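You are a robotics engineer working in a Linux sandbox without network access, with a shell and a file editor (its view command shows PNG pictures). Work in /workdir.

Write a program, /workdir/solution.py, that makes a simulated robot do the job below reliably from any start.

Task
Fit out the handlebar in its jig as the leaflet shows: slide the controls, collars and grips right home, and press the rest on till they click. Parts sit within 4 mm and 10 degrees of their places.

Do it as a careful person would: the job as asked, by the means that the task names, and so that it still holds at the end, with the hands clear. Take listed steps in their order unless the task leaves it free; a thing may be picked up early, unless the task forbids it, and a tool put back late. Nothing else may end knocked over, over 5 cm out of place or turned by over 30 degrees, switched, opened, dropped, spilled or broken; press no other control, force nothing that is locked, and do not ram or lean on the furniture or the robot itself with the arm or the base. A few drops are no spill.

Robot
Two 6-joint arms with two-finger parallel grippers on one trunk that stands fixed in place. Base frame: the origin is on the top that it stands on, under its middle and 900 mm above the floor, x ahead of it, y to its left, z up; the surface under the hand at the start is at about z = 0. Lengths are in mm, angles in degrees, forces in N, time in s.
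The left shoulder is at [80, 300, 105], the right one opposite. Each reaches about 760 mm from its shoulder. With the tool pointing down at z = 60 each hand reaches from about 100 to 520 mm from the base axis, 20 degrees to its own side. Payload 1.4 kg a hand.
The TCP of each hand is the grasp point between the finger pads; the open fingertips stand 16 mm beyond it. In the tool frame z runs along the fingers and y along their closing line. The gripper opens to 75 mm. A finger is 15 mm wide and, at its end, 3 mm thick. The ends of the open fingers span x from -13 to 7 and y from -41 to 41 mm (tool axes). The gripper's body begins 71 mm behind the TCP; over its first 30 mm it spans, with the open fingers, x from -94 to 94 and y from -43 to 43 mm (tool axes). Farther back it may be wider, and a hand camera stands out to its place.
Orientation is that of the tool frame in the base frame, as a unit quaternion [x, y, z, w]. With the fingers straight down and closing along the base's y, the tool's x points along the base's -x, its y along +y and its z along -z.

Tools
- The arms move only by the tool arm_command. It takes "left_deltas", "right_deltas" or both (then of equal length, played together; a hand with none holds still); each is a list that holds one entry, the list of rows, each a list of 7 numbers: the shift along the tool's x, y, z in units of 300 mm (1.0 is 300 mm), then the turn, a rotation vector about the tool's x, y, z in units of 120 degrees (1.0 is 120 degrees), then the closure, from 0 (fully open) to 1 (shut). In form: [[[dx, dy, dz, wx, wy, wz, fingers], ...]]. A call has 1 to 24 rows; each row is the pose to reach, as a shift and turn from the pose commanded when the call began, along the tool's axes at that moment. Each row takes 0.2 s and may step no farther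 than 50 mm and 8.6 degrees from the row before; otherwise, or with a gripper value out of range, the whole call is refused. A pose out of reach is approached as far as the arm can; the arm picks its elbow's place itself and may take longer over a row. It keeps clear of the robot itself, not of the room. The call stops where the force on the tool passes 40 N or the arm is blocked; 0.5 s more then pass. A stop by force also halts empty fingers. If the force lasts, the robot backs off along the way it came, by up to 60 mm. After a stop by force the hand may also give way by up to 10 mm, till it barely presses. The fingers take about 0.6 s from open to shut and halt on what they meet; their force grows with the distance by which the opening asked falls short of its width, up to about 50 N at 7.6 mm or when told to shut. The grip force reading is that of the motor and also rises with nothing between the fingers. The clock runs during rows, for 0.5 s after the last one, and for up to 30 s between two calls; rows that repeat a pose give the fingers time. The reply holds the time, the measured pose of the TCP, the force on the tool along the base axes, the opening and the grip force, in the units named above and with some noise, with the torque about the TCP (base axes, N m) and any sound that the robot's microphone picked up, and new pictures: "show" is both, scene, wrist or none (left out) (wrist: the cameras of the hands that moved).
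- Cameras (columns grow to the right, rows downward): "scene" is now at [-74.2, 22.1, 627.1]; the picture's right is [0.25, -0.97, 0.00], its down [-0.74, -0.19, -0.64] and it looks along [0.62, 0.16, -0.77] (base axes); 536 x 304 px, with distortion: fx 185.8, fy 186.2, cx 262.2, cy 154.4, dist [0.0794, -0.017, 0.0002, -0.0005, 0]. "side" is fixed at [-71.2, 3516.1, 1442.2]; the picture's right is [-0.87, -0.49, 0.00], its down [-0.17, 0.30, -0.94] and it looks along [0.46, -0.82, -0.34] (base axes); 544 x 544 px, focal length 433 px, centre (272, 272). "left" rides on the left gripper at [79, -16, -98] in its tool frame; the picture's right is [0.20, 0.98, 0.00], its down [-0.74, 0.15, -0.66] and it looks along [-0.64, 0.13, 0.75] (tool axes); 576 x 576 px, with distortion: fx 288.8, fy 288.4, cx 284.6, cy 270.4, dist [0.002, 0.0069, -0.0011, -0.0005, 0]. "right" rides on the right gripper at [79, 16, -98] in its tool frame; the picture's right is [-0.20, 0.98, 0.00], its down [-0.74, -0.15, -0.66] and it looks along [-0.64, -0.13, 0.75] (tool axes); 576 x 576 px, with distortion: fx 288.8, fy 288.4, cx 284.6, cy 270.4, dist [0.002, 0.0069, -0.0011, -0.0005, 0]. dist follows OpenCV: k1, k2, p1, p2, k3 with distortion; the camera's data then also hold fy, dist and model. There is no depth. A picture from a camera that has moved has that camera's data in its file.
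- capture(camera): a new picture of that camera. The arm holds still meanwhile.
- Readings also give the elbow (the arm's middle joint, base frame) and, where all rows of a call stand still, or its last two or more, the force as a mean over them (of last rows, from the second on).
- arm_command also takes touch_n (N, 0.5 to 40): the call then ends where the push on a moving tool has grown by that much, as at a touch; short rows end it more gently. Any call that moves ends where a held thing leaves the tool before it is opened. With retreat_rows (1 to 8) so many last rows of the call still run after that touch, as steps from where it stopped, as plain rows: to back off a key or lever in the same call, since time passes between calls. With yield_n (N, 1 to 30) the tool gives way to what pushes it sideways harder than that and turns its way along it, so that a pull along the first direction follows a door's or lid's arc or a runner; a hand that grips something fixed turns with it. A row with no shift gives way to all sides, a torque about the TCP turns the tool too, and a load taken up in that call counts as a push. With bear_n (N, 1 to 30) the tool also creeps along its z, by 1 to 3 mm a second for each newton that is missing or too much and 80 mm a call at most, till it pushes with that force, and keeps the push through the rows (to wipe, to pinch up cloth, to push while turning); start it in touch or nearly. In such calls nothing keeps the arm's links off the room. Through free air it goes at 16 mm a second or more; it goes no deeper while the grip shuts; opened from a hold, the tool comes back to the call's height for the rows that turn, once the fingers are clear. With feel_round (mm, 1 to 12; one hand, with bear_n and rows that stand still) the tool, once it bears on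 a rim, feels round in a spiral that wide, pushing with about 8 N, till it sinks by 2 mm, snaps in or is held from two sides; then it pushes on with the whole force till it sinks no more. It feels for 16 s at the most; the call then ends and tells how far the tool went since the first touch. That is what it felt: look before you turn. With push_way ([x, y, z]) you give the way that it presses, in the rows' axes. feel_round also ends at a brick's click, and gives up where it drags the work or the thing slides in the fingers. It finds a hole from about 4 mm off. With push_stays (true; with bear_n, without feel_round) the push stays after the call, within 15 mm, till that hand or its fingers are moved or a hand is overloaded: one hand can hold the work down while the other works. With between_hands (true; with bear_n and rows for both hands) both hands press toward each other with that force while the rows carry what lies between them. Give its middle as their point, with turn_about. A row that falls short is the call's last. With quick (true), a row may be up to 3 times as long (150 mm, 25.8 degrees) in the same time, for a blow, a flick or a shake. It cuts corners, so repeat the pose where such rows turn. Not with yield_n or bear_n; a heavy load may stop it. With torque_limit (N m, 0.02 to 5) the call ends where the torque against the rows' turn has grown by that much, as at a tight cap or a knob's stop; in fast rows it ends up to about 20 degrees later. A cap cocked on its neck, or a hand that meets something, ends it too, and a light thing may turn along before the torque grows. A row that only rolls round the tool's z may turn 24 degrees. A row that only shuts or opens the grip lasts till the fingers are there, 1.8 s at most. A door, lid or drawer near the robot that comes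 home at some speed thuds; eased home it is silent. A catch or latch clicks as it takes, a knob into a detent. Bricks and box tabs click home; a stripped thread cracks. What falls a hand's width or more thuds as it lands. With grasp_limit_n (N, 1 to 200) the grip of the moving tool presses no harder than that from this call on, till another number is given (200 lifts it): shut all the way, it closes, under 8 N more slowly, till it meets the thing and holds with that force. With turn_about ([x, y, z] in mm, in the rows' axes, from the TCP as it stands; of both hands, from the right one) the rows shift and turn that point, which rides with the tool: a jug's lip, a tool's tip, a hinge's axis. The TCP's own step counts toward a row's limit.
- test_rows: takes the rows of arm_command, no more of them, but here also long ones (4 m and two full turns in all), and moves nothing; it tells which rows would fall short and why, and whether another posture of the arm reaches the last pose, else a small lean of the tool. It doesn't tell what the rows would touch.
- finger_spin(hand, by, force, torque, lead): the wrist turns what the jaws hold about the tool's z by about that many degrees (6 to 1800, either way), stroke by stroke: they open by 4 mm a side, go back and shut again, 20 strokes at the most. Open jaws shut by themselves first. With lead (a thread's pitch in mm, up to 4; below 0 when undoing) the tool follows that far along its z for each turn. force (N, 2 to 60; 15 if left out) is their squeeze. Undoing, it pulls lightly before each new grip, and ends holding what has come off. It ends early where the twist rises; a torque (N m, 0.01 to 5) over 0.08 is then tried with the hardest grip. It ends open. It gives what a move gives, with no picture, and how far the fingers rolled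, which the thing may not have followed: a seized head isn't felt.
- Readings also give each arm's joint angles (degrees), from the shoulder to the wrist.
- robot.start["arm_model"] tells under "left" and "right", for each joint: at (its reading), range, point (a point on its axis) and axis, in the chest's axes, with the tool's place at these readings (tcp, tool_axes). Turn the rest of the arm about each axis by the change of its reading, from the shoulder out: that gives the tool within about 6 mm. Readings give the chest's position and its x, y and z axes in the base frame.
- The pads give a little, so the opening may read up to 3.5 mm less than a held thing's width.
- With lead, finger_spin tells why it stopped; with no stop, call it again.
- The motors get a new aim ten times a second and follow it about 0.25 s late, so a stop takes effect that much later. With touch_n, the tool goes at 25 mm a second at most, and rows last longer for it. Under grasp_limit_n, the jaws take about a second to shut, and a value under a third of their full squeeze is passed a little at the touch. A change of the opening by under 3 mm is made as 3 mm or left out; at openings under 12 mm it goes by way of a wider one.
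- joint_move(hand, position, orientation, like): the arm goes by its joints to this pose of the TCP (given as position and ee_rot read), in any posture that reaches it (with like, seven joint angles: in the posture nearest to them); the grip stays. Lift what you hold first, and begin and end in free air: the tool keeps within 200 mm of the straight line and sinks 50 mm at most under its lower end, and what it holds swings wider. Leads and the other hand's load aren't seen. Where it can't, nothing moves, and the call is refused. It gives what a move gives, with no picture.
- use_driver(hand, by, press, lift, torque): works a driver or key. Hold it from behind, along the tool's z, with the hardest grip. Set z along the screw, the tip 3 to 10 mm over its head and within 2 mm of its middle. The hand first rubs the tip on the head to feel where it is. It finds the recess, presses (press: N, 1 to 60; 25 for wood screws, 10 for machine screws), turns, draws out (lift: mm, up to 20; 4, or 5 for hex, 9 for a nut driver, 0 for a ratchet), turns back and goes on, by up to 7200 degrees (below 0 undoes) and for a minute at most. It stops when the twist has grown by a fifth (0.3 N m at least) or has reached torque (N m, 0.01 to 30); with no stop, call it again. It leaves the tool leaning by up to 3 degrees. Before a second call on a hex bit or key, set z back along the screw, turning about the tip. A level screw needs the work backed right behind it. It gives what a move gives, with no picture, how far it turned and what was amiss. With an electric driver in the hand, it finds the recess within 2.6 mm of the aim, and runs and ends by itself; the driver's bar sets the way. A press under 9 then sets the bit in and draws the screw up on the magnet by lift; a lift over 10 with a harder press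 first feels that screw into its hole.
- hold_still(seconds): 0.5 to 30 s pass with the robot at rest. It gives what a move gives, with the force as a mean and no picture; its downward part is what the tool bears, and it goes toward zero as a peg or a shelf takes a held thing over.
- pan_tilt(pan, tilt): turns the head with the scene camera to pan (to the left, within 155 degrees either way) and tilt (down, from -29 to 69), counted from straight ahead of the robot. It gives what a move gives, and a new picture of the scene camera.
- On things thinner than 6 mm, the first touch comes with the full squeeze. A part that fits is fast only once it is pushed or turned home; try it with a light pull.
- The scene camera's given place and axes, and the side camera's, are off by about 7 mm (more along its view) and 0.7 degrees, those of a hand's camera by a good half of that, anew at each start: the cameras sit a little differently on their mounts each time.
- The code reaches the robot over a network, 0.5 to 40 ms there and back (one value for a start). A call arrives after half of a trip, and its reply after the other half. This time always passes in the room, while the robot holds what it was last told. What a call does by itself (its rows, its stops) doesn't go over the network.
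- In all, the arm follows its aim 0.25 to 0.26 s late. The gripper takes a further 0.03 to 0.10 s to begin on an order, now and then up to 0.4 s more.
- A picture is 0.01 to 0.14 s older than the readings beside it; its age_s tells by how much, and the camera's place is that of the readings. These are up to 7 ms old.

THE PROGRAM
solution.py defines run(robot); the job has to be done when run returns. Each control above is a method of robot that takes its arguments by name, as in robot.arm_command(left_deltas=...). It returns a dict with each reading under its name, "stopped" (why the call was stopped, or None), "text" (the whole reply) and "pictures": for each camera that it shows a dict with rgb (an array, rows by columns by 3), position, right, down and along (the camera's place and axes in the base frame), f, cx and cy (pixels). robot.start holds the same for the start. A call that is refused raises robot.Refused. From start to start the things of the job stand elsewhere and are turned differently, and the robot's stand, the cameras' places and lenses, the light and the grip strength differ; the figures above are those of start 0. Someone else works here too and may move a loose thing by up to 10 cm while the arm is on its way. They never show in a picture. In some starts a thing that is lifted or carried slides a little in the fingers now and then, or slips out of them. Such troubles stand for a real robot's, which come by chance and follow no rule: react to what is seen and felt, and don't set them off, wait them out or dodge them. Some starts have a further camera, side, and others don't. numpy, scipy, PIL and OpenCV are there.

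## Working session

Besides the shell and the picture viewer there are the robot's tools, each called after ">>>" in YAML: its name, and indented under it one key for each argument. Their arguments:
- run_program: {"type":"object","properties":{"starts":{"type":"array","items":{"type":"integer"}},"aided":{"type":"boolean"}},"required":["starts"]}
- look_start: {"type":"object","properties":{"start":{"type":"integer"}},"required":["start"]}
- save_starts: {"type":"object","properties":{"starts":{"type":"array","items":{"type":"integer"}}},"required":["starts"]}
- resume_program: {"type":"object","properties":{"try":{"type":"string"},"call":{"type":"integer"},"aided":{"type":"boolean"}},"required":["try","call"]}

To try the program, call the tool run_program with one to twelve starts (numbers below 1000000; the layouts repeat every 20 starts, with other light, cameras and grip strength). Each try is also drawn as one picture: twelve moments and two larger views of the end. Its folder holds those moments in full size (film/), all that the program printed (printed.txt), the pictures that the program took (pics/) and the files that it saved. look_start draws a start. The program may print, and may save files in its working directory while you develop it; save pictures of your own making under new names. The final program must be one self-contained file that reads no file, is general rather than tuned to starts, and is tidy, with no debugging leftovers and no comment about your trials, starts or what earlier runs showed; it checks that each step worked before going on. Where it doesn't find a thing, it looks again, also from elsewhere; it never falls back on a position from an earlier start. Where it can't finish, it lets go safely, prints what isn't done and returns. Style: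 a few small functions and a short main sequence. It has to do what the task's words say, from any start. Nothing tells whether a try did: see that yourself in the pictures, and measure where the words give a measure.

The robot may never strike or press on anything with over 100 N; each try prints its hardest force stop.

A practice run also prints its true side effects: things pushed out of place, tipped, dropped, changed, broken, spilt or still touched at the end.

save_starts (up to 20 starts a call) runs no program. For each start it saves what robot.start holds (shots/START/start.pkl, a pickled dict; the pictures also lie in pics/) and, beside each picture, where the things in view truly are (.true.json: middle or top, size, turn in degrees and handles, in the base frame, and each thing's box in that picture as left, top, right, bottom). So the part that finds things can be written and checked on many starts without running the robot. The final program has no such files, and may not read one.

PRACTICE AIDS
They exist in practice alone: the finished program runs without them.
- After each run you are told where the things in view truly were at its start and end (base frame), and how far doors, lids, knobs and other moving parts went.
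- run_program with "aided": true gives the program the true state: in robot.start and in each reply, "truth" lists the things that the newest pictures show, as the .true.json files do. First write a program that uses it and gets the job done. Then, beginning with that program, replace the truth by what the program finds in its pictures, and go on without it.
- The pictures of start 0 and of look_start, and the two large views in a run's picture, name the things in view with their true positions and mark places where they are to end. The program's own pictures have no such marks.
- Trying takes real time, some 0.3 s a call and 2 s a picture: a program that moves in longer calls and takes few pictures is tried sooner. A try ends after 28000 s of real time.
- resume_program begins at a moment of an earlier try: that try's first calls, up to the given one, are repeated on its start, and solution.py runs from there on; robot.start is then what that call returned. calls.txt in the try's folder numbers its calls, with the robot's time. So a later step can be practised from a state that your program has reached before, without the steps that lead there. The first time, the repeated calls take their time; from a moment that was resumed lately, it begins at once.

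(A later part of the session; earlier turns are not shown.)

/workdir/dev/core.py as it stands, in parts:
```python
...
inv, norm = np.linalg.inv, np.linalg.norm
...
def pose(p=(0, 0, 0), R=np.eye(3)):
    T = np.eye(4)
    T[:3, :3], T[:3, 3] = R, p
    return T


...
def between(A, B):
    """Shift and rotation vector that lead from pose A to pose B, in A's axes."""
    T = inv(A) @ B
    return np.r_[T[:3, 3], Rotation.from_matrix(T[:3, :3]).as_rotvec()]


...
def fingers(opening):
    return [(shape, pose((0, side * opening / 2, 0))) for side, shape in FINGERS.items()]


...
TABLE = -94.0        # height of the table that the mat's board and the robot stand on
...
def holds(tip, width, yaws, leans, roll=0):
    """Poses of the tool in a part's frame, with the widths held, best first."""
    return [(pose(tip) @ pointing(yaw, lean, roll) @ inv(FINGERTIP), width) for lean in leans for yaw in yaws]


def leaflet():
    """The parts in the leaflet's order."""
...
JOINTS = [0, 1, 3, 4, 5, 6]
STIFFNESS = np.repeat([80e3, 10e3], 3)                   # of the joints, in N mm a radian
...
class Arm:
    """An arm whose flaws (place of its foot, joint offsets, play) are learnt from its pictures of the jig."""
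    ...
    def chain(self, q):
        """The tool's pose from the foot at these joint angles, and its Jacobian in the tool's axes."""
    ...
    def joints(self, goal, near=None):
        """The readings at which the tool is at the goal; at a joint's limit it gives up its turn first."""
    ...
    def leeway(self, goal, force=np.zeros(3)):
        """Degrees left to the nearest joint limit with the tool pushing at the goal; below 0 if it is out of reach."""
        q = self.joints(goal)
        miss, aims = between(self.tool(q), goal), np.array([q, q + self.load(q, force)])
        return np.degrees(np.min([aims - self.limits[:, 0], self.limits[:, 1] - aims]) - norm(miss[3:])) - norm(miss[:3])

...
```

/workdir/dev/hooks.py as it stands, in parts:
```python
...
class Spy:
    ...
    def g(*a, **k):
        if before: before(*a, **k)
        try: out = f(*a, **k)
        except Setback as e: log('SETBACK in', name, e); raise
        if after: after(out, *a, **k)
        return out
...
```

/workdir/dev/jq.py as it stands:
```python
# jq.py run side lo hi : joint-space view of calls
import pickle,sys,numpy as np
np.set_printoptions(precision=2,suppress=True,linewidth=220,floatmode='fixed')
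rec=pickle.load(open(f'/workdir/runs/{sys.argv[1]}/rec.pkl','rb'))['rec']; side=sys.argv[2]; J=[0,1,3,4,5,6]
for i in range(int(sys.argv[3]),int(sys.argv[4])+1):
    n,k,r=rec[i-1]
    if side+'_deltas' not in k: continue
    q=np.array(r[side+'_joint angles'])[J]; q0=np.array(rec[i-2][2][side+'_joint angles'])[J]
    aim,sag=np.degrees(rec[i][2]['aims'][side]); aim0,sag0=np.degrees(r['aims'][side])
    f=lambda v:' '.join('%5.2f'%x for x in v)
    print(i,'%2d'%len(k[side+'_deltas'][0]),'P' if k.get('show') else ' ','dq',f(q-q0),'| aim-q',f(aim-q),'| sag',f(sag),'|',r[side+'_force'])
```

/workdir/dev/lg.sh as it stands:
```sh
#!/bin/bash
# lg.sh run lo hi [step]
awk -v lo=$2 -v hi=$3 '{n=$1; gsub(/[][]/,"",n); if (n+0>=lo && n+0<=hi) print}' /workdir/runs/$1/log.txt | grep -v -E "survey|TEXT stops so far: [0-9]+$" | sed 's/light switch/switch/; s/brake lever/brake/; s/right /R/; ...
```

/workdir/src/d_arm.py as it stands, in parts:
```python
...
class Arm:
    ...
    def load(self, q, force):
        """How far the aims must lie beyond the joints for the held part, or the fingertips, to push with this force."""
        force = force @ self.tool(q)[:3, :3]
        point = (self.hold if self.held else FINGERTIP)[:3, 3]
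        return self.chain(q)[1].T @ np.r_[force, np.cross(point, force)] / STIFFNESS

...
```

```bash
cd /workdir; cat dev/e3.py | head -60; grep -n "brake" runs/010_start1/log.txt | cut -c1-200 | tail -22
```

```text
def thread(arm, part, parts):
    travel(arm, before_home(part, part.entry + 15) @ inv(arm.hold), parts); look(arm, parts)
    for k, off in enumerate([(0, 0), (0, 0), (0, 1.5), (0, -1.5), (1.5, 0), (-1.5, 0)]):
        off = np.array([off[0], 0, off[1]])
        align(arm, part, shifted(before_home(part, part.entry + 5), off), parts, 0.8)
        log('push on', off); push({arm: shifted(before_home(part, part.entry - 6), off)}, 2, parts)
        if shortfall(part) < part.entry - 4: return
    raise Setback('does not go on')
def slide(arm, part, parts):
    force = 2
    for k in range(14):
        s = shortfall(part); step = 14 if s > part.entry - 12 else 45
        log('slide', force); push({arm: before_home(part, max(s - step, 0))}, force, parts, shake=1.5 if s - step < 0 or force > 2 else 0)
        if shortfall(part) < 1.0 and force >= 6: return
        if s - shortfall(part) < step / 2: force += 2
        if force > 10: break
    log('NOT HOME')
def press(arm, part, parts):
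    travel(arm, before_home(part, part.entry + 18) @ inv(arm.hold), parts); look(arm, parts)
    for k, off in enumerate([(0, 0), (0, 0), (0, 1), (0, -1), (1, 0), (-1, 0)]):
        off = np.array([off[0], off[1], 0])
        align(arm, part, shifted(before_home(part, part.entry + 4), off), parts, 0.6)
        log('set down', off); push({arm: shifted(before_home(part, part.entry - 2), off)}, 3, parts, pace=3, shake=0)
        log('shake'); push({arm: shifted(before_home(part, part.entry - 2), off)}, 3, parts, pace=3, shake=1.8)
        if shortfall(part) < part.entry - 1.5 or k in (1, 5): 
            for force in (8, 14, 20, 27):
                log('press', force); r = push({arm: before_home(part, 0)}, force, parts, shake=0)
                if 'click' in r['text']: return
    log('NO CLICK')
def experiment(robot):
    arms, parts = known_setup(robot); n = which(robot); log('start', n)
    for arm in arms.values(): dev_survey(arm, parts)
    todo = parts[10:] if n in (2, 3) else parts[:10]
    for i, part in enumerate(todo):
        arm = arms[part.side]
        try:
            pick(arm, part, parts)
            if not part.on_bar: press(arm, part, parts)
            elif part.shape is CAP:
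                travel(arm, before_home(part, 24) @ inv(arm.hold), parts); look(arm, parts)
                align(arm, part, before_home(part, 12), parts, 0.8)
                push({arm: before_home(part, 2)}, 2.5, parts)
                if part.side == 'right': continue
                for force in (6, 10, 14, 18, 22, 26, 30):
                    log('squeeze', force); push({a: before_home(a.held, 0) for a in arms.values()}, force, parts, shake=0)
                push({a: before_home(a.held, 0) for a in arms.values()}, 0, parts, shake=0)
                let_go(arms['right'], todo[i - 1], parts)
            else: thread(arm, part, parts); slide(arm, part, parts)
            let_go(arm, part, parts)
        except Setback as e:
            log('SETBACK', e); print(part.name, e)
            arm.grip(OPEN); arm.held = None; arm.move(shifted(arm.tool(), UP * 40))
        if i + 1 == len(todo) or todo[i + 1].side != part.side: park(arm, parts)
103:[185] brake lever jq 0.69 q 0.70 rel [ 40.6 138.5 -54.5   0.7   7.3  -0.1] tcp [ 9.1 10.3 37.5] f [-0.7  0.5  0.6] op 69.9 true-est [1.7 0.2 1. ] yaw -89.0 tilt 7
104:[187] brake lever jq 0.59 q 0.66 rel [ 41.6 138.8 -54.1   1.1   7.4   0.1] tcp [11.   7.8 23.4] f [-0.4  1.   1.1] op 69.9 true-est [ 0.9 -0.2  0.6] yaw -89.0 tilt 7
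105:[189] brake lever jq 0.56 q 0.59 rel [ 41.7 138.9 -53.5   1.4   7.6   0.2] tcp [14.1  6.2 10.2] f [-1.5  0.5  1.1] op 69.9 true-est [ 0.8 -0.3 -0. ] yaw -89.0 tilt 7
106:[191] brake lever jq 0.59 q 0.61 rel [ 41.6 139.5 -53.2   1.7   7.8   0.2] tcp [12.4  6.  10.3] f [-2.8 -0.1 -0.6] op 69.9 true-est [ 0.9 -0.9 -0.2] yaw -89.0 tilt 7
107:[193] brake lever jq 0.67 q 0.60 rel [ 42.4 140.  -53.3   1.8   7.5   0.3] tcp [14.8  6.5 10.5] f [-2.7 -1.3 -1.2] op 69.9 true-est [ 0.1 -1.5 -0.2] yaw -89.0 tilt 7
108:[196] brake lever jq 0.64 q 0.61 rel [ 41.6 139.6 -53.8   0.2   5.8   0.5] tcp [14.2  7.9  9.1] f [0.1 1.  1.6] op 59.7 true-est [-0.1 -0.2 -0.7] yaw -88.0 tilt 5
109:[198] brake lever jq 0.65 q 0.58 rel [ 40.  141.5 -27.6   1.7   7.4   3.4] tcp [14.2  6.   9. ] f [-0.2  0.7 -2.3] op 58.9 true-est [ 0.5 -1.8 -0.9] yaw -87.0 tilt 6
110:[202] brake lever jq 0.62 q 0.67 rel [ -0.1 152.4   0.7   0.3  -3.5   1.6] tcp [14.6  5.3  8.2] f [ 0.7 -0.6  0.2] op 58.9 true-est [ 4.1 -2.2 -0.4] yaw -90.0 tilt 2
111:[204] brake lever jq 0.67 q 0.71 rel [  0.5 142.5   0.5  -0.2  -0.4   0.5] tcp [14.6  5.1  8.1] f [-2.6 -0.4 -2.8] op 58.9 true-est [ 4.1 -2.1 -2.4] yaw -91.0 tilt 1
113:[207] brake lever jq 0.65 q 0.69 rel [  0.6 123.4   1.   -1.5   0.7   0.4] tcp [14.5  5.3  8.4] f [ 1.   0.5 -1.1] op 58.9 true-est [ 3.  -1.8 -3.8] yaw -91.0 tilt 3
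115:[209] brake lever jq 0.69 q 0.76 rel [ 0.3 74.5  0.9  0.1  3.2  0.4] tcp [14.   3.2  8.6] f [2.9 1.4 0.6] op 58.9 true-est [ 4.2 -4.1 -2.6] yaw -91.0 tilt 3
117:[211] brake lever jq 0.80 q 0.74 rel [ 0.3 24.7  1.1 -1.1  0.5  0.2] tcp [14.1  3.1  8.5] f [2.6 2.5 2.5] op 58.9 true-est [ 4.2 -4.2 -2.9] yaw -92.0 tilt 3
119:[214] brake lever jq 0.84 q 0.64 rel [-0.2  1.6  0.8 -2.7  0.6 -2. ] tcp [13.8  5.6  9.1] f [-0.2  3.9  1.5] op 58.5 true-est [ 3.1  0.  -0.6] yaw -91.0 tilt 1
121:[217] brake lever jq 0.83 q 0.68 rel [-0.4  1.8  1.  -2.2 -0.1 -0.9] tcp [13.6  5.4  8.9] f [ 0.9  5.2 -1. ] op 58.5 true-est [0.6 0.3 0.2] yaw -89.0 tilt 1
123:[220] brake lever jq 0.81 q 0.68 rel [-0.4  1.   1.2 -2.3  0.3 -1. ] tcp [13.5  5.1  8.9] f [-1.   4.5  0.2] op 58.5 true-est [-0.4  1.1  2. ] yaw -88.0 tilt 3
125:[223] brake lever jq 0.82 q 0.69 rel [-0.4  1.   1.4 -2.8  0.2 -0.8] tcp [13.5  4.4  8.7] f [0.3 7.4 0. ] op 58.5 true-est [0.6 1.2 2.8] yaw -88.0 tilt 3
126:[227] brake lever jq 0.78 q 0.68 rel [-0.1  3.1  2.2 -5.2 10.  -1.8] tcp [11.9  3.4 10.7] f [ 1.  -0.2  0.2] op 68.4 true-est [-1.6 -0.  -3.7] yaw -88.0 tilt 8
127:[229] brake lever jq 0.76 q 0.67 rel [-0.2  3.6  3.6 -2.9 10.5 -0.2] tcp [ 2.3  8.8 47.7] f [-1.1 -0.7 -2.5] op 68.4 true-est [-1.2 -1.6 -5.1] yaw -88.0 tilt 8
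```

```bash
cd /workdir; python - <<'EOF'
import pickle,glob
for d in ('runs/010_start0','runs/010_start1'):
    rec=pickle.load(open(d+'/rec.pkl','rb'))['rec']; last=None
    for i,(n,k,r) in enumerate(rec):
        if not r.get('pictures'): continue
        for t in r.get('truth') or []:
            if 'brake' in t['name'] and t['centre'][2]>60:
                s=(t['centre'],t['yaw'],t['tilt'],t.get('size'))
                if s!=last and i>215: print(d[-1],i+1,r['time'],s)
                last=s
print(t)
EOF
```

```text
1 217 403.4 ([267.0, 202.0, 90.0], -89.0, 1, [113.0, 69.0, 42.0])
1 220 410.2 ([266.0, 202.0, 92.0], -88.0, 3, [113.0, 69.0, 42.0])
1 223 417.1 ([267.0, 202.0, 93.0], -88.0, 3, [113.0, 69.0, 42.0])
1 227 425.2 ([265.0, 202.0, 87.0], -88.0, 8, [113.0, 69.0, 42.0])
1 255 471.0 ([266.0, 202.0, 86.0], -89.0, 8, [113.0, 69.0, 42.0])
1 257 474.2 ([266.0, 202.0, 86.0], -89.0, 9, [113.0, 69.0, 42.0])
1 259 478.2 ([267.0, 202.0, 85.0], -89.0, 9, [113.0, 69.0, 42.0])
1 262 486.0 ([267.0, 202.0, 85.0], -90.0, 10, [113.0, 69.0, 42.0])
1 265 492.5 ([268.0, 202.0, 85.0], -90.0, 10, [113.0, 69.0, 42.0])
1 274 512.1 ([267.0, 202.0, 85.0], -90.0, 10, [113.0, 69.0, 42.0])
1 281 527.9 ([268.0, 202.0, 87.0], -90.0, 10, [113.0, 69.0, 42.0])
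1 292 547.7 ([266.0, 202.0, 87.0], -89.0, 10, [113.0, 69.0, 42.0])
1 307 574.3 ([267.0, 202.0, 87.0], -90.0, 10, [113.0, 69.0, 42.0])
1 310 580.8 ([267.0, 201.0, 87.0], -90.0, 9, [113.0, 69.0, 42.0])
1 313 587.5 ([268.0, 201.0, 87.0], -90.0, 9, [113.0, 69.0, 42.0])
1 331 622.6 ([268.0, 201.0, 87.0], -90.0, 10, [113.0, 69.0, 42.0])
1 344 644.5 ([268.0, 201.0, 86.0], -90.0, 10, [113.0, 69.0, 42.0])
1 346 647.7 ([268.0, 201.0, 87.0], -90.0, 10, [113.0, 69.0, 42.0])
1 357 665.6 ([268.0, 201.0, 86.0], -90.0, 10, [113.0, 69.0, 42.0])
1 359 668.7 ([268.0, 201.0, 87.0], -90.0, 10, [113.0, 69.0, 42.0])
1 362 675.6 ([268.0, 201.0, 86.0], -90.0, 10, [113.0, 69.0, 42.0])
1 365 682.6 ([268.0, 202.0, 85.0], -90.0, 10, [113.0, 69.0, 42.0])
1 379 715.6 ([268.0, 201.0, 87.0], -90.0, 10, [113.0, 69.0, 42.0])
1 411 767.6 ([269.0, 201.0, 87.0], -91.0, 10, [113.0, 69.0, 42.0])
1 417 782.2 ([267.0, 201.0, 88.0], -90.0, 10, [113.0, 69.0, 42.0])
1 420 790.3 ([268.0, 201.0, 87.0], -90.0, 10, [113.0, 69.0, 42.0])
1 423 797.9 ([267.0, 201.0, 87.0], -90.0, 10, [113.0, 69.0, 42.0])
1 447 841.4 ([268.0, 201.0, 86.0], -90.0, 10, [113.0, 69.0, 42.0])
1 449 845.9 ([267.0, 202.0, 85.0], -90.0, 10, [113.0, 69.0, 42.0])
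1 477 887.2 ([267.0, 202.0, 86.0], -90.0, 10, [113.0, 69.0, 42.0])
1 479 890.4 ([267.0, 201.0, 86.0], -90.0, 10, [113.0, 69.0, 42.0])
1 482 894.4 ([266.0, 202.0, 86.0], -89.0, 10, [113.0, 69.0, 42.0])
1 485 898.5 ([267.0, 201.0, 87.0], -90.0, 10, [113.0, 69.0, 42.0])
1 501 919.6 ([266.0, 201.0, 87.0], -90.0, 10, [113.0, 69.0, 42.0])
1 507 930.4 ([267.0, 201.0, 87.0], -90.0, 10, [113.0, 69.0, 42.0])
1 511 937.6 ([266.0, 201.0, 87.0], -90.0, 10, [113.0, 69.0, 42.0])
{'name': 'turn signal', 'centre': [388.0, -141.0, 24.0], 'size': [20.0, 20.0, 23.0], 'yaw': -90.0, 'tilt': 0, 'foot_top_z': [12.0, 35.0]}
```

```bash
cd /workdir; grep -n "capture\|joint_move" dev/*.py | cut -c1-220 | head; grep -h "capture\|joint_move" runs/00[2-7]*/calls.txt | cut -c1-200 | head -8; head -5 runs/012_start20/calls.txt | cut -c1-200; python - <<'EOF'
import pickle,numpy as np
rec=pickle.load(open('/workdir/runs/012_start22/rec.pkl','rb'))['rec']
w=np.array([r['wall'] for n,k,r in rec]); t=np.array([r['time'] for n,k,r in rec]); P=np.array([bool(k.get('show')) for n,k,r in rec])
d=w[:,1]-w[:,0]; g=w[1:,0]-w[:-1,1]
print(len(rec),'wall',w[-1,1]-w[0,0],'in calls',d.sum(),'pics',P.sum(),d[P].sum(),'moves',d[~P].sum(),'between',g.sum(),'sim',t[-1])
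rows=np.array([len((k.get('left_deltas') or k.get('right_deltas'))[0]) for n,k,r in rec])
print('rows time',(rows*0.2+0.5)[~P].sum(),(rows*0.2+0.5)[P].sum())
print(np.polyfit((rows*0.2+0.5)[~P],d[~P],1), np.median(d[P]))
EOF
```

```text
dev/ex3.py:13:        r = robot.joint_move(hand=side, position=[float(v) for v in p], orientation=[float(v) for v in Rot.from_matrix(R).as_quat()])
dev/lib0.py:62:        r = s.robot.capture(camera=s.side)
3 3.0 s capture
5 3.9 s capture
7 4.8 s capture
9 6.0 s capture
11 6.9 s capture
13 8.4 s capture
15 9.1 s capture
17 10.5 s capture
1 3.1 s arm_command
2 6.1 s arm_command
3 7.0 s arm_command
4 10.6 s arm_command
5 11.5 s arm_command
175 wall 959.6462185382843 in calls 749.0751383304596 pics 68 149.3012933731079 moves 599.7738449573517 between 210.5710802078247 sim 406.6
rows time 265.50000000000006 61.2
[1.26461205 2.46747051] 1.9567503929138184
```

```bash
cd /workdir; cat > dev/t27.py <<'EOF'
import pickle,glob,sys
exec(open('/workdir/dev/core.py').read()); np.set_printoptions(precision=1,suppress=True,linewidth=220)
class R: start=pickle.load(open('/workdir/shots/0/start.pkl','rb'))
A={s:Arm(R,s) for s in('left','right')}
for d in sorted(glob.glob('/workdir/runs/'+sys.argv[1]+'_*')):
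    rec=pickle.load(open(d+'/rec.pkl','rb'))['rec']
    for i,(n,k,r) in enumerate(rec):
        if r.get('stopped') and 'sank' not in r['stopped'] or r.get('heard')=='snap' and len(sys.argv)>2:
            s='left' if 'left_deltas' in k else 'right'; a=A[s]; p=rec[i-1][2]
            aim=r['aims'][s][0]; q=np.radians(p[s+'_joint angles'])[JOINTS]; q1=np.radians(r[s+'_joint angles'])[JOINTS]
            e=between(a.chain(q)[0],a.chain(aim)[0]); rows=np.array(k[s+'_deltas'][0])
            print(d[-2:],i+1,s[0],r.get('heard'),(r['stopped'] or '')[15:17]+(r['stopped'] or '')[-70:-44],'before: off',np.degrees(aim-q),'%.0fmm %.0fdeg'%(norm(e[:3]),np.degrees(norm(e[3:]))),'F',p[s+'_force'],'step %.0f/%d'%(norm(rows[-1,:3])*300,len(rows)),'dq',np.degrees(q1-q),'F',r[s+'_force'])
EOF
python dev/t27.py 012 | cut -c1-260
```

```text
20 173 r None 6 hand on something outside) before: off [ 0.2  4.1  6.1  2.1 -4.2 -1.2] 61mm 13deg F [0.0, -0.2, 33.3] step 15/7 dq [ 0.  -1.  -0.1 -0.4 -0.3 -0.2] F [-1.5, -1.6, 4.1]
20 241 r None 8 hand): the arm was blocked before: off [ 0.2  7.7  5.3  8.4 -2.4 -0.6] 90mm 22deg F [0.6, -2.4, 26.9] step 27/8 dq [-0.2 -0.8 -0.3 -0.9 -0.6  0.2] F [-1.3, 0.8, 3.7]
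21 75 r None 6 hand): the arm was blocked before: off [ -0.5   4.7   6.3  10.7 -10.5  -0.7] 100mm 24deg F [0.2, 1.4, 31.3] step 21/9 dq [ 0.  -0.9 -0.4 -0.8  0.   0.1] F [-0.7, -0.6, 4.1]
21 158 r None 7 hand on something outside) before: off [ -1.6   3.9   6.6   0.7 -14.3  -0.7] 80mm 19deg F [-6.0, -1.9, 33.8] step 20/12 dq [ 0.  -0.8 -0.6 -0.1  0.4 -0.4] F [-0.5, 0.2, 4.1]
23 131 r None 7 hand): the arm was blocked before: off [-1.   6.1  4.7  3.7 -2.7  0.6] 72mm 15deg F [1.8, 4.0, 34.1] step 10/9 dq [ 0.  -0.9 -0.8  0.   0.8  0. ] F [-1.1, 0.4, 6.3]
24 125 r None 5 hand): the arm was blocked before: off [-0.4  5.5  6.1  4.2 -2.8  0.5] 79mm 16deg F [0.0, 2.8, 35.3] step 21/9 dq [-0.1 -0.9 -1.   0.3  0.9  0.1] F [0.9, 0.7, 5.5]
25 200 r None 6 hand): the arm was blocked before: off [-0.1  9.   6.  -7.7  3.2  0.1] 93mm 8deg F [0.8, 0.1, 33.5] step 17/14 dq [-0.2 -1.6  0.4 -0.4 -0.2 -0.1] F [0.4, 0.3, 7.3]
26 49 l None 7 s are from after the stop) before: off [-0.1  7.   7.1  7.9  4.5 -0.8] 92mm 22deg F [0.1, -1.2, 34.4] step 15/7 dq [-0.1 -0.8 -0.8 -0.6 -0.1  0.1] F [0.2, 1.1, 8.0]
27 166 r None 11hand): the arm was blocked before: off [-0.1  4.8  3.5  1.6 -2.1  1.2] 55mm 10deg F [-2.0, -1.0, 23.6] step 10/14 dq [ 0.1 -1.   0.3 -0.3  0.1  0. ] F [0.0, 1.1, 4.4]
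29 198 r None 4 hand): the arm was blocked before: off [ 0.2 10.3  3.  -4.1  5.7 -0. ] 90mm 11deg F [-0.2, -1.3, 33.4] step 17/12 dq [-0.1 -1.4 -0.5  0.4 -0.2  0.1] F [0.4, -0.2, 6.3]
```

```bash
cd /workdir; W=200 dev/lg.sh 012_start26 20 56; python dev/t27.py 012 x | grep snap | awk '{print $1,$2}' | while read s c; do echo -n "$s $c "; awk -v c=$c '{n=$1; gsub(/[][]/,"",n); if (n+0<=c && /PLAN/) p=$3 $4; if (n+0==c && /snap/) f=$0} END{print p, substr(f,index(f,"F"))}' runs/012_start$s/log.txt; done | sort -k3,3 -s | cut -c1-100
```

```text
[20] found switch [-0.5 0.3] -3
[20] found bell [-0.7 0.2] 0
[20] found throttle [-0.8 0.6] 0
[20] found Rcollar [-0.5 0.2] 0
[20] found Lcollar [-1.2 0.4] 0
[20] found Rgrip [-1.3 1.1] 1
[20] found Lgrip [-0.2 0.1] 1
[20] found Rend cap [-0.7 0.3] -1
[20] found Lend cap [-0.3 -0.7] -7
[20] found display [-1.4 0.3] 0
[20] found cover [-0.3 0.1] 0
[20] found key [-0.4 0.3] 15
[20] found Rsignal [-0.1 -0.3] 60
[20] found Lsignal [-0.4 -0.3] 60
[20] found brake [-0.3 -0. ] 0
[20] found lamp [-0.7 0.2] -1
[20] >> pick
[20] PLAN display Lt 42.0 lean 20 [-90, -90] 49.6
[22] seen display q 86 rel [119.4 89.7 -94.1 -0. 0.1 0.1] tcp [0.3 4.1 54.4] f [0.8 -1.2 1.4] op 61.9 d [2.5 -1.7 0.2] -90 t 0
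[24] seen display q 74 rel [119.2 89.3 -94.1 0. 0.1 0.2] tcp [-0.3 5.3 38. ] f [0.1 -0.8 2.1] op 61.9 d [2.8 -1.3 0.2] -90 t 0
[26] seen display q 66 rel [119.3 90.6 -93.9 -0.3 0. 0.6] tcp [-1.2 3.9 24.9] f [0.8 0.8 4.3] op 61.9 d [2.7 -2.6 -0. ] -90 t 0
[28] seen display q 67 rel [119. 91.2 -94.3 0. -0.1 1. ] tcp [-0.9 4.4 24.1] f [-1.3 0.9 4.5] op 61.9 d [3. -3.2 0.4] -90 t 0
[32] held display q 67 69 rel [120.3 91.7 -71.2 0.2 0.1 1. ] tcp [0.2 5.9 23.1] f [0.5 0.1 -1.7] op 49.3 d [1.7 -2.6 -1.6] -89 t 1
[34] held display q j72 69 69 rel [2.1 2.4 20.5 1.7 1. 1.5] tcp [0.1 7.1 23.2] f [2.9 -0.8 1.8] op 49.3 d [-0.2 -0.2 -0.3] -89 t 1
[36] held display q j69 71 73 rel [0.9 1.2 10.3 -0.2 -0. -0. ] tcp [0. 7. 23.1] f [3. -0.4 1. ] op 49.3 d [0.1 -0.2 -0.2] -91 t 1
[38] held display q j68 72 73 rel [0.1 -0.2 10.2 -0.1 -0.2 -0.1] tcp [0. 7. 23.1] f [0.9 0.9 -0.8] op 49.3 d [-0.1 0.2 -1.1] -91 t 1
[41] held display q j70 73 74 rel [-0.3 -0.3 2.2 0.5 0. 0. ] tcp [0.1 7. 23.1] f [1.1 -0.8 3.3] op 49.0 d [0.3 0.4 -1.1] -91 t 1
[41] WAY display by_eye 0 True 2.2
[41] >> press
[49] TEXT stopped in row 7 (Lhand): the force on the tool passed its limit at 42 N (the readings are from after the stop); the commanded pose is now the measured one F [0.2, 1.1, 8.0] [-0.9, 0.2, -0.3
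[49] SETBACK in press the hand was stopped
[49] SETBACK the hand was stopped
[51] held display q j66 68 71 rel [-0.4 -0.5 0.7 0.3 0.3 -0.1] tcp [0.1 7. 23.2] f [0.1 0.6 2.6] op 49.0 d [-0.6 0.5 0.4] -90 t 1
[52] TEXT heard: snap F [0.7, 0.0, 4.2] [0.1, -0.2, -0.8]
[54] seen display q j66 80 rel [-0.1 0.1 1. -1.1 0.5 -0.2] tcp [-0.8 7.5 57.4] f [-2.6 2.3 -2.4] op 57.1 d [-0. -0.3 -0.8] -90 t 0
[55] >> pick
[55] PLAN cover Rt 136.9 lean 20 [0, 0] 53.8
20 77 coverright F [0.4, -0.3, 0.2] [3.0, -1.5, 26.8]
21 56 coverright F [0.0, 0.0, -0.4] [1.7, 5.5, 8.7]
22 55 coverright F [0.9, 0.2, -0.2] [-1.3, -2.0, 15.8]
25 94 coverright F [-0.6, -0.7, -1.4] [-2.3, -1.2, 11.4]
26 82 coverright F [-0.4, 0.3, -1.1] [-1.4, -3.9, 23.3]
27 62 coverright F [0.7, 0.4, -0.4] [-0.4, -0.9, 22.9]
28 110 coverright F [0.7, 0.2, 0.4] [-2.4, -4.6, 15.2]
29 81 coverright F [0.6, 0.0, 0.4] [1.7, -0.3, 21.9]
30 90 coverright F [0.0, -1.5, -0.7] [-1.5, -3.9, 15.7]
31 74 coverright F [-0.6, -1.1, -0.7] [-3.1, -7.4, 16.4]
23 45 displayleft F [-1.1, 1.3, 19.9] [-0.4, 0.8, 0.3]
25 64 displayleft F [1.9, 2.2, 23.3] [1.7, -0.4, 0.9]
26 52 displayleft F [0.7, 0.0, 4.2] [0.1, -0.2, -0.8]
28 77 displayleft F [2.4, -1.6, 26.1] [-0.3, 1.4, -0.4]
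29 45 displayleft F [-0.8, 1.4, 22.8] [1.0, 0.0, 0.8]
30 53 displayleft F [0.2, 2.2, 25.5] [-0.6, -0.5, -0.5]
31 48 displayleft F [1.2, -1.4, 27.3] [0.1, 0.6, -0.4]
22 85 keyright F [0.1, 0.0, 0.4] [0.4, 0.4, 1.0]
24 156 keyright F [0.2, -0.9, -0.3] [0.2, 1.1, 15.0]
25 122 keyright F [0.1, -0.1, 0.8] [-1.0, 2.3, 11.2]
28 138 keyright F [-1.0, -0.4, -0.4] [-0.4, 0.0, 10.8]
29 110 keyright F [0.1, 0.3, -0.1] [0.7, 1.9, 11.2]
30 116 keyright F [0.4, -0.2, -0.5] [-1.1, -4.3, 9.5]
20 203 lampleft F [2.5, -1.3, 21.9] [0.1, 0.9, -0.1]
22 122 lampleft F [4.2, -0.2, 15.7] [0.0, -0.7, 0.5]
23 170 lampleft F [-2.4, 3.0, 21.5] [0.4, 0.9, -0.2]
27 97 lampleft F [0.3, -0.3, 2.9] [0.0, 0.2, 0.6]
28 198 lampleft F [3.7, -2.0, 25.2] [0.7, -0.8, 0.8]
29 141 lampleft F [-0.9, 1.8, 3.6] [-0.1, 0.5, 0.2]
22 164 leftsignal F [-0.3, -0.7, -0.3] [-0.5, -4.1, 13.9]
23 218 leftsignal F [0.3, -0.1, 0.3] [0.4, -1.2, 21.5]
30 162 rightsignal F [0.0, 0.0, 0.0] [-2.7, -3.3, 24.9]
```

```bash
cd /workdir; python dev/jq.py 012_start27 right 160 167 | cut -c1-190; python dev/jq.py 012_start21 right 70 76| cut -c1-190;  python - <<'EOF'
import pickle,numpy as np
np.set_printoptions(precision=1,suppress=True,linewidth=220)
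rec=pickle.load(open('/workdir/runs/012_start27/rec.pkl','rb'))['rec']
print(np.array(rec[165][1]['right_deltas'][0])[:,:6]*np.repeat([300,120],3)); print(rec[165][2]['stopped'])
rec=pickle.load(open('/workdir/runs/010_start1/rec.pkl','rb'))['rec']
for i in range(478,499):
    n,k,r=rec[i]
    if not k.get('show'): print(i+1,r.get('heard'),r['left_force'],r['right_force'],r['left_position'],r['right_position'],r['stopped'],[np.array(k[s+'_deltas'][0][-1][:6])*np.repeat([300,120],3) for s in ('left',) if s+'_deltas' in k])
EOF
```

```text
160  4   dq  0.20  0.30 -2.30  0.40  0.20 -0.10 | aim-q  1.06  0.03  0.98  0.03  1.18 -0.57 | sag  0.94 -1.43  0.70 -0.62  0.49  0.02 | [-2.4, -4.4, -1.6]
161  2   dq -0.80 -7.30 16.30 -10.00 -1.00 -1.10 | aim-q -0.00  0.00  0.00  0.00  0.00  0.00 | sag  0.94 -1.43  0.70 -0.62  0.49  0.02 | [-2.6, -1.0, 8.3]
162  2 P dq  0.00  0.00  0.00 -0.10  0.00 -0.10 | aim-q -0.00  0.00  0.00  0.10  0.00  0.10 | sag  0.94 -1.43  0.70 -0.62  0.49  0.02 | [-2.5, -0.8, 7.8]
163  8   dq  1.40  7.10 -12.30  7.60  2.60  0.80 | aim-q  0.41  3.16 -2.08  3.17  0.09  1.26 | sag  0.94 -1.43  0.70 -0.62  0.49  0.02 | [-2.5, -3.5, 11.4]
164  9   dq  0.00  0.90 -1.20  0.70  0.50  0.10 | aim-q -0.14  4.07  0.46  2.90 -2.09  1.17 | sag  0.94 -1.43  0.70 -0.62  0.49  0.02 | [-2.4, -2.3, 17.1]
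165 10   dq  0.00  1.30 -1.90  1.30 -0.10  0.00 | aim-q -0.11  4.76  3.45  1.60 -2.09  1.19 | sag  0.94 -1.43  0.70 -0.62  0.49  0.02 | [-2.0, -1.0, 23.6]
166 14   dq  0.10 -1.00  0.30 -0.30  0.10  0.00 | aim-q  0.00  0.00  0.00  0.00  0.00  0.00 | sag  0.94 -1.43  0.70 -0.62  0.49  0.02 | [0.0, 1.1, 4.4]
167  4   dq  0.40 -0.10  0.00  0.00  0.50  0.10 | aim-q  0.54 -1.33  0.70 -0.62 -0.01 -0.08 | sag  0.94 -1.43  0.70 -0.62  0.49  0.02 | [3.2, 3.8, 6.2]
70  7   dq  0.00 -0.50  0.90 -0.70 -0.20 -0.10 | aim-q -0.65 -1.42  1.71  2.20 -4.03 -0.61 | sag -0.27 -1.43 -1.33  1.43 -1.43  0.48 | [-1.6, 1.5, 14.5]
71  8   dq  0.00 -0.20  0.40 -0.30  0.00 -0.20 | aim-q -0.60  0.46  2.67  4.75 -5.64 -0.54 | sag -0.27 -1.43 -1.33  1.43 -1.43  0.48 | [-0.9, 0.7, 17.8]
72  8   dq  0.00  0.10  0.40  0.30  0.00 -0.10 | aim-q -0.56  2.04  3.63  6.69 -7.25 -0.57 | sag -0.27 -1.43 -1.33  1.43 -1.43  0.48 | [-0.8, 0.4, 22.4]
73  8   dq  0.00  0.60 -0.10  0.30  0.00  0.00 | aim-q -0.51  3.11  5.09  8.63 -8.87 -0.69 | sag -0.27 -1.43 -1.33  1.43 -1.43  0.48 | [-1.8, -0.4, 26.3]
74  9   dq  0.00  0.10  0.10  0.20  0.00 -0.10 | aim-q -0.47  4.69  6.35 10.67 -10.49 -0.71 | sag -0.27 -1.43 -1.33  1.43 -1.43  0.48 | [0.2, 1.4, 31.3]
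75  9   dq  0.00 -0.90 -0.40 -0.80  0.00  0.10 | aim-q  0.00  0.00  0.00  0.00  0.00  0.00 | sag -0.27 -1.43 -1.33  1.43 -1.43  0.48 | [-0.7, -0.6, 4.1]
76  5   dq -0.10 -0.10 -0.20  0.00  0.10  0.00 | aim-q -0.17 -1.33 -1.13  1.43 -1.53  0.48 | sag -0.27 -1.43 -1.33  1.43 -1.43  0.48 | [0.2, -1.0, -4.1]
[[ 0.7  0.5  3.8 -0.1  0.5 -0.1]
 [ 1.4  1.1  7.6 -0.3  1.1 -0.2]
 [ 2.2  1.7 11.4 -0.4  1.6 -0.3]
 [ 3.   2.3 15.1 -0.6  2.2 -0.4]
 [ 3.8  2.9 18.9 -0.7  2.7 -0.5]
 [ 4.6  3.5 22.6 -0.8  3.2 -0.6]
 [ 5.5  4.1 26.4 -1.   3.8 -0.7]
 [ 5.9  4.1 23.9 -1.   3.6 -0.6]
 [ 6.3  3.9 20.2 -1.   3.3 -0.4]
 [ 6.6  3.8 16.4 -1.   2.9 -0.2]
 [ 7.   3.7 12.7 -1.   2.6 -0.1]
 [ 7.5  3.6  8.9 -1.   2.3  0.1]
 [ 7.9  3.5  5.2 -1.   1.9  0.2]
 [ 7.9  3.5  5.2 -1.   1.9  0.2]]
stopped in row 11 (right hand): the arm was blocked; the commanded pose is now the measured one
481 None [2.3, 12.9, 1.9] [-1.4, -9.3, -0.6] [252.7, 282.5, 109.0] [253.4, -142.5, 104.2] None [array([-13.6,   2. ,   5.9,   0.8,  -4.2,   0.6])]
484 None [-0.9, 15.0, -0.4] [-0.9, -13.8, -1.7] [252.5, 282.0, 108.7] [253.7, -141.7, 104.9] None [array([-18.3,   7. ,  -2.1,  -1. ,  -4.6,   1.6])]
487 None [0.1, 13.1, -2.3] [-1.0, -18.6, -1.9] [251.2, 274.6, 107.9] [251.6, -140.8, 104.9] None [array([-11.8,   1.2,   3.6,   0.4,  -5.1,   2.2])]
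490 None [-1.2, 20.1, -3.5] [4.1, -22.4, 0.5] [251.8, 273.9, 107.9] [250.8, -140.0, 105.2] None [array([-13.8,   7.3,  -1.3,  -1.2,  -2.5,  -0.3])]
493 snap [-1.3, 23.4, -5.0] [4.3, -25.5, -0.5] [252.6, 273.1, 108.0] [250.6, -138.4, 105.4] None [array([-15. ,   1.8,   3.5,   0.1,  -4.2,   1.6])]
496 None [0.5, 3.4, 0.7] [0.6, -1.1, 0.0] [251.5, 277.1, 108.0] [251.7, -142.1, 103.5] stopped in row 6 (left hand): the arm was blocked (hand on something outside); the commanded pose is now the measured one [array([-16.2,   1.2,   5.5,   0.7,  -4.1,   1.4])]
499 None [-0.9, 4.3, -3.6] [-2.0, -2.7, -4.1] [249.7, 277.3, 108.0] [253.2, -142.7, 103.3] None [array([ 0.1, -0.8, -2.3,  0.8,  1.2, -0.8])]
```

```bash
cd /workdir; cat > dev/t28.py <<'EOF'
import pickle,glob,sys
exec(open('/workdir/dev/core.py').read()); np.set_printoptions(precision=0,suppress=True,linewidth=220)
class R: start=pickle.load(open('/workdir/shots/0/start.pkl','rb'))
P={p.name:p for p in leaflet()}
for s in('left','right'):
    a=Arm(R,s); a.base=pose((-250,-70,TABLE)); p=P[s+' end cap']; a.held=p
    lying=pose((-10,286 if s=='left' else -322,0),p.home[:3,:3])@p.lying
    for yaw,leans in ((-90,(10,20,30,40,50,60,70)),(90,(-20,-30,-40))):
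      for lean in leans:
        h,_=holds((0,1,-3.5),31.4,[yaw],[lean])[0]; a.hold=inv(h); T=p.home@h; q=a.joints(T); L=a.load(q,p.way)
        print(s,yaw,lean,'q',np.degrees(q),'load/30N',np.degrees(L*30),'Fmax %.0f'%(0.47/abs(L).max()),'leeway %.0f %.0f %.0f'%(a.leeway(T),a.leeway(T,p.way*30),a.leeway(lying@h)),'cam z over table %.0f'%((lying@h@a.mount)[2,3]-TABLE))
print(np.degrees(a.limits.T))
EOF
python dev/t28.py
```

```text
left -90 10 q [  9. -18. 123.  74.  80. -81.] load/30N [  4.  -0.  -1.  -7. -31.  -0.] Fmax 26 leeway 14 14 14 cam z over table 123
left -90 20 q [ -0. -18. 123.  75.  70. -90.] load/30N [  4.   0.   0.   0. -31.  -0.] Fmax 26 leeway 13 12 3 cam z over table 103
left -90 30 q [ -10.  -16.  123.   79.   60. -102.] load/30N [  4.   0.   1.   7. -30.  -0.] Fmax 27 leeway 9 2 -5 cam z over table 81
left -90 40 q [ -19.  -11.  122.   84.   52. -114.] load/30N [  4.   0.   2.  13. -26.  -0.] Fmax 31 leeway 4 -8 -12 cam z over table 57
left -90 50 q [ -23.   -6.  122.   87.   48. -117.] load/30N [  4.   0.   2.  15. -23.   0.] Fmax 35 leeway -5 -20 -19 cam z over table 32
left -90 60 q [ -27.   -5.  123.   87.   45. -117.] load/30N [  4.   0.   3.  17. -20.   1.] Fmax 40 leeway -13 -29 -26 cam z over table 7
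left -90 70 q [ -30.   -4.  125.   87.   41. -117.] load/30N [  4.   0.   3.  18. -17.   2.] Fmax 46 leeway -20 -38 -32 cam z over table -17
left 90 -20 q [-24. -11. 125.  75.  72.  64.] load/30N [  4.   0.   2.  16. -24.   0.] Fmax 34 leeway 13 -2 26 cam z over table 162
left 90 -30 q [-30.  -5. 125.  76.  64.  56.] load/30N [  4.   0.   3.  18. -19.   0.] Fmax 43 leeway 12 -6 22 cam z over table 167
left 90 -40 q [-35.   3. 125.  78.  58.  48.] load/30N [  4.   0.   3.  17. -14.   0.] Fmax 47 leeway 10 -7 17 cam z over table 168
right -90 10 q [ 42.  -5. 113.  66.  83. -48.] load/30N [  4.  -0.  -4. -30. -23.  -0.] Fmax 27 leeway 22 22 32 cam z over table 122
right -90 20 q [ 36. -11. 118.  61.  74. -52.] load/30N [  4.  -0.  -3. -26. -25.  -0.] Fmax 31 leeway 27 27 31 cam z over table 104
right -90 30 q [ 29. -16. 124.  57.  64. -57.] load/30N [  4.  -0.  -3. -21. -26.  -0.] Fmax 32 leeway 31 31 26 cam z over table 84
right -90 40 q [ 22. -20. 129.  53.  53. -62.] load/30N [  4.  -0.  -2. -15. -25.  -0.] Fmax 32 leeway 35 26 13 cam z over table 62
right -90 50 q [ 14. -21. 133.  51.  42. -69.] load/30N [  4.  -0.  -1.  -9. -24.  -0.] Fmax 34 leeway 37 16 0 cam z over table 39
right -90 60 q [  7. -20. 137.  50.  31. -76.] load/30N [  4.  -0.  -1.  -4. -21.  -0.] Fmax 38 leeway 29 8 -8 cam z over table 16
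right -90 70 q [  1. -15. 140.  53.  20. -87.] load/30N [  4.  -0.  -0.  -0. -17.  -0.] Fmax 47 leeway 18 1 -16 cam z over table -7
right 90 -20 q [ 16. -17. 130.  62.  71. 107.] load/30N [  4.  -0.  -2. -11. -25.   0.] Fmax 32 leeway 11 11 31 cam z over table 155
right 90 -30 q [  9. -18. 134.  58.  60. 100.] load/30N [  4.  -0.  -1.  -5. -22.   0.] Fmax 36 leeway 18 18 31 cam z over table 159
right 90 -40 q [  2. -15. 139.  55.  50.  93.] load/30N [  4.  -0.  -0.  -1. -18.   0.] Fmax 44 leeway 25 25 30 cam z over table 158
[[-148.  -88.    2.  -88.    2. -118.]
 [ 173.  118.  175.   88.  178.  118.]]
```

```bash
cd /workdir; python - <<'EOF'
import pickle,glob,numpy as np
out=[]
for d in sorted(glob.glob('runs/012_*')):
    rec=pickle.load(open(d+'/rec.pkl','rb'))['rec']; out.append((d[-2:],len(rec),rec[0][2]['wall'][0],rec[-1][2]['wall'][1]))
t0=min(o[2] for o in out)
for o in out: print(o[0],o[1],round(o[2]-t0),round(o[3]-t0))
EOF
```

```text
20 266 42 1949
21 165 19 1128
22 175 41 1001
23 226 19 1684
24 164 21 1163
25 240 45 1316
26 93 0 650
27 172 42 986
28 235 19 1387
29 225 0 1284
30 187 0 1096
31 85 0 550
```

```bash
cd /workdir; cat > dev/t29.py <<'EOF'
import pickle,glob,sys
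exec(open('/workdir/dev/core.py').read()); np.set_printoptions(precision=2,suppress=True,linewidth=220)
class R: start=pickle.load(open('/workdir/shots/0/start.pkl','rb'))
A={s:Arm(R,s) for s in('left','right')}
for d in sorted(glob.glob('/workdir/runs/012_*'))[:8]:
    rec=pickle.load(open(d+'/rec.pkl','rb'))['rec']
    for s,a in A.items():
        X,Y=[],[]
        for i,(n,k,r) in enumerate(rec[:-1]):
            if s+'_deltas' not in k: continue
            if r['stopped'] or 'bear_n' in k: break
            q=np.radians(r[s+'_joint angles'])[JOINTS]; aim=rec[i+1][2]['aims'][s][0]; T,J=a.chain(q)
            w=np.r_[np.array(r[s+'_force'])@T[:3,:3],1000*np.array(r[s+'_moment'])@T[:3,:3]]
            X.append(np.degrees(aim-q)); Y.append(np.degrees(-J.T@w/STIFFNESS))
        X,Y=np.array(X),np.array(Y); print(d[-2:],s[0],len(X),'slope',(X*Y).sum(0)/(X*X).sum(0),'mean',(X-Y).mean(0),'sd',(X-Y).std(0))
EOF
python dev/t29.py
```

```text
20 l 49 slope [ 0.18  0.54  0.72 -0.04  0.24  0.25] mean [ 0.23  0.52 -0.06  0.55 -0.25  0.3 ] sd [0.32 0.83 0.57 2.5  1.05 0.61]
20 r 48 slope [ 0.23  0.04  0.65 -1.66  0.24  0.45] mean [ 0.08  0.03 -0.   -0.11 -0.06  0.08] sd [0.29 0.9  0.48 3.76 0.91 0.57]
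21 l 22 slope [ 0.24  0.28  0.53  0.97 -0.31  0.36] mean [-0.01  0.16  0.04  0.04 -0.77 -0.01] sd [0.34 0.72 0.41 1.73 1.39 0.61]
21 r 26 slope [ 0.36 -0.02  0.66 -1.29 -0.24  0.75] mean [ 0.02 -0.08 -0.02 -0.69  0.24  0.06] sd [0.23 0.97 0.43 3.5  1.27 0.4 ]
22 l 58 slope [0.27 0.47 0.53 0.64 0.26 0.37] mean [-0.01  0.15  0.33 -0.03 -0.3   0.2 ] sd [0.26 0.71 0.59 2.36 0.99 0.57]
22 r 62 slope [ 0.26  0.36  0.58 -1.15 -0.05  0.47] mean [ 0.05 -0.02 -0.16 -0.83  0.04 -0.02] sd [0.3  0.98 0.6  3.5  1.1  0.64]
23 l 73 slope [ 0.29  0.64  0.82 -0.72 -0.07  0.56] mean [ 0.08  0.16 -0.07  0.36 -0.04 -0.03] sd [0.23 0.87 0.44 3.05 0.96 0.44]
23 r 30 slope [ 0.33  0.47  0.59 -0.63 -0.5   0.82] mean [ 0.03  0.1  -0.01 -0.69 -0.08  0.02] sd [0.24 0.7  0.57 2.88 1.06 0.35]
24 l 26 slope [0.59 0.97 0.83 0.43 0.67 0.86] mean [ 0.05 -0.1  -0.02 -0.75 -0.12 -0.1 ] sd [0.41 0.66 0.66 1.96 1.23 0.57]
24 r 28 slope [ 0.51 -0.22  0.73 -2.69 -0.04  0.6 ] mean [ 0.02  0.02 -0.06 -1.38 -0.11  0.12] sd [0.19 0.94 0.42 3.92 1.06 0.6 ]
25 l 37 slope [ 0.33  0.1   0.5   0.76 -0.49  0.4 ] mean [-0.05  0.06 -0.1  -0.47 -0.09 -0.01] sd [0.34 0.76 0.46 2.4  1.29 0.6 ]
25 r 135 slope [ 0.36  0.73  0.71 -0.18  0.33  0.5 ] mean [ 0.03 -0.07 -0.24 -0.31 -0.11 -0.03] sd [0.25 1.02 0.61 4.13 0.93 0.56]
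26 l 38 slope [0.36 0.89 0.92 0.83 0.93 0.64] mean [-0.06 -0.09  0.09 -1.21 -0.52  0.07] sd [0.29 0.64 0.46 2.39 1.39 0.51]
26 r 28 slope [ 0.36  0.21  0.54 -0.92 -0.25  0.57] mean [ 0.11 -0.28  0.45 -1.07  0.28 -0.22] sd [0.24 0.8  0.46 3.11 1.11 0.45]
27 l 40 slope [ 0.26  0.18  0.44 -0.13 -0.38  0.48] mean [ 0.09  0.07  0.11 -0.65 -0.24 -0.06] sd [0.25 0.83 0.56 2.21 1.21 0.45]
27 r 111 slope [ 0.05  0.45  0.37 -0.27  0.17  0.53] mean [ 0.45 -0.36  0.58  0.06  0.23  0.13] sd [0.46 1.15 1.   3.76 0.85 0.49]
```

```bash
cd /workdir; for d in runs/012_*; do awk -v d=${d: -2} '/>> let_go/{f=1} f&&/(seen|UNSEEN)/{print d, $0; f=0}' $d/log.txt; done | sed 's/  */ /g; s/\[ /[/g; s/tcp.*true-est/d/' | cut -c1-120 | sort -k4,5 -s | head -50
```

```text
20 [83] seen cover q j67 97 rel [0.1 0.4 0.7 0.2 0.5 0.1] d [-0.2 -0.3 0.1] yaw -90.0 tilt 0
22 [61] seen cover q j78 98 rel [0. 0. 0.5 -0.2 0.3 0. ] d [-0.1 -0.1 0.3] yaw -90.0 tilt 0
25 [100] seen cover q j82 95 rel [-0.2 -0. 0.9 -0.1 0. -0.2] d [0.1 0. -0.1] yaw -90.0 tilt 0
27 [68] seen cover q j75 98 rel [0.5 0.1 -0. -0.3 0. -0.2] d [-0.5 -0.1 0.8] yaw -90.0 tilt 0
28 [116] seen cover q j74 94 rel [-0.2 -0.8 0.9 0.6 0.1 -0.3] d [0.2 0.9 -0.1] yaw -91.0 tilt 0
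29 [87] seen cover q j79 89 rel [-0.4 -1.1 1.2 0.4 0.1 -0.1] d [0.4 1.2 -0.4] yaw -91.0 tilt 0
30 [96] seen cover q j82 94 rel [0.2 -0. 0.7 -0.2 -0. -0.2] d [-0.2 -0. 0.1] yaw -90.0 tilt 0
23 [51] seen display q j69 81 rel [-0.1 0.5 1.2 -1.2 0.4 -0.1] d [0. -0.6 -1.1] yaw -90.0 tilt 0
25 [70] seen display q j60 83 rel [0.1 0.4 1.3 -1. 0.3 0.1] d [-0.1 -0.5 -1.2] yaw -90.0 tilt 0
28 [83] seen display q j67 80 rel [0.1 0.2 1.1 -1.1 0.3 0.3] d [-0.1 -0.3 -0.9] yaw -90.0 tilt 0
29 [51] seen display q j71 87 rel [-0.4 0. 1.2 -0.6 0.4 -0.7] d [0.4 -0.1 -1.1] yaw -90.0 tilt 0
30 [59] seen display q j67 79 rel [-0.2 0.2 1. -1.1 0.3 -0.1] d [0.1 -0.4 -0.8] yaw -90.0 tilt 0
31 [54] seen display q j71 73 rel [-0.1 0.4 0.9 -0.5 0.3 0.9] d [0. -0.5 -0.7] yaw -89.0 tilt 0
22 [92] seen key q j75 88 rel [0.2 0.6 0.8 -0.4 -1.2 -0. ] d [-0. -0.6 -0.2] yaw -89.0 tilt 0
24 [162] seen key q j82 77 rel [0.2 -0.5 0.9 -0.3 -0.7 0. ] d [-0.1 0.5 -0.2] yaw -89.0 tilt 0
25 [128] seen key q j75 85 rel [0.2 0.5 0.9 -0.3 -1.3 0.1] d [-0. -0.6 -0.2] yaw -89.0 tilt 0
28 [144] seen key q j67 85 rel [-0.1 -1.1 0.6 0.2 -1.5 0.1] d [0.3 1.1 -0. ] yaw -89.0 tilt 0
29 [116] seen key q j86 90 rel [0.3 -1.2 0.9 0.2 -0.9 -0.1] d [-0.2 1.2 -0.3] yaw -90.0 tilt 0
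30 [122] seen key q j83 77 rel [0.2 -0.4 1. -0.3 -0.8 0.1] d [-0.1 0.4 -0.4] yaw -89.0 tilt 0
20 [209] seen lamp q j64 89 rel [0.1 -0.7 0.3 -0.3 0. 0.7] d [0.9 1.7 0.8] yaw -90.0 tilt 0
22 [128] seen lamp q j57 88 rel [0.1 -0.6 -0. 0.7 0.7 0. ] d [0.9 0.6 1.1] yaw -90.0 tilt 0
23 [176] seen lamp q j56 89 rel [0.3 -0.9 0.1 0.3 0.3 0.3] d [0.7 0.9 1. ] yaw -90.0 tilt 0
27 [104] seen lamp q j66 88 rel [-0. -0.6 0.6 0.5 -0.3 1.4] d [1. 0.5 0.5] yaw -89.0 tilt 0
28 [204] seen lamp q j61 93 rel [0.4 -0.8 0.5 1.5 0.2 0.5] d [-0.4 0.8 0.7] yaw -90.0 tilt 0
29 [148] seen lamp q j69 86 rel [0.3 -0.8 0.2 0.5 -0. 0.2] d [-0.3 0.8 1. ] yaw -90.0 tilt 0
23 [224] seen left signal q j73 87 rel [0.1 0. 0.7 0.2 -0.7 -0.1] d [0.2 -0. 0.3] yaw -90.0 tilt 0
30 [168] seen right signal q j74 100 rel [-0.1 0.3 0.7 0.6 0.5 -0.2] d [0.2 -0.2 0.3] yaw -90.0 tilt 0
```

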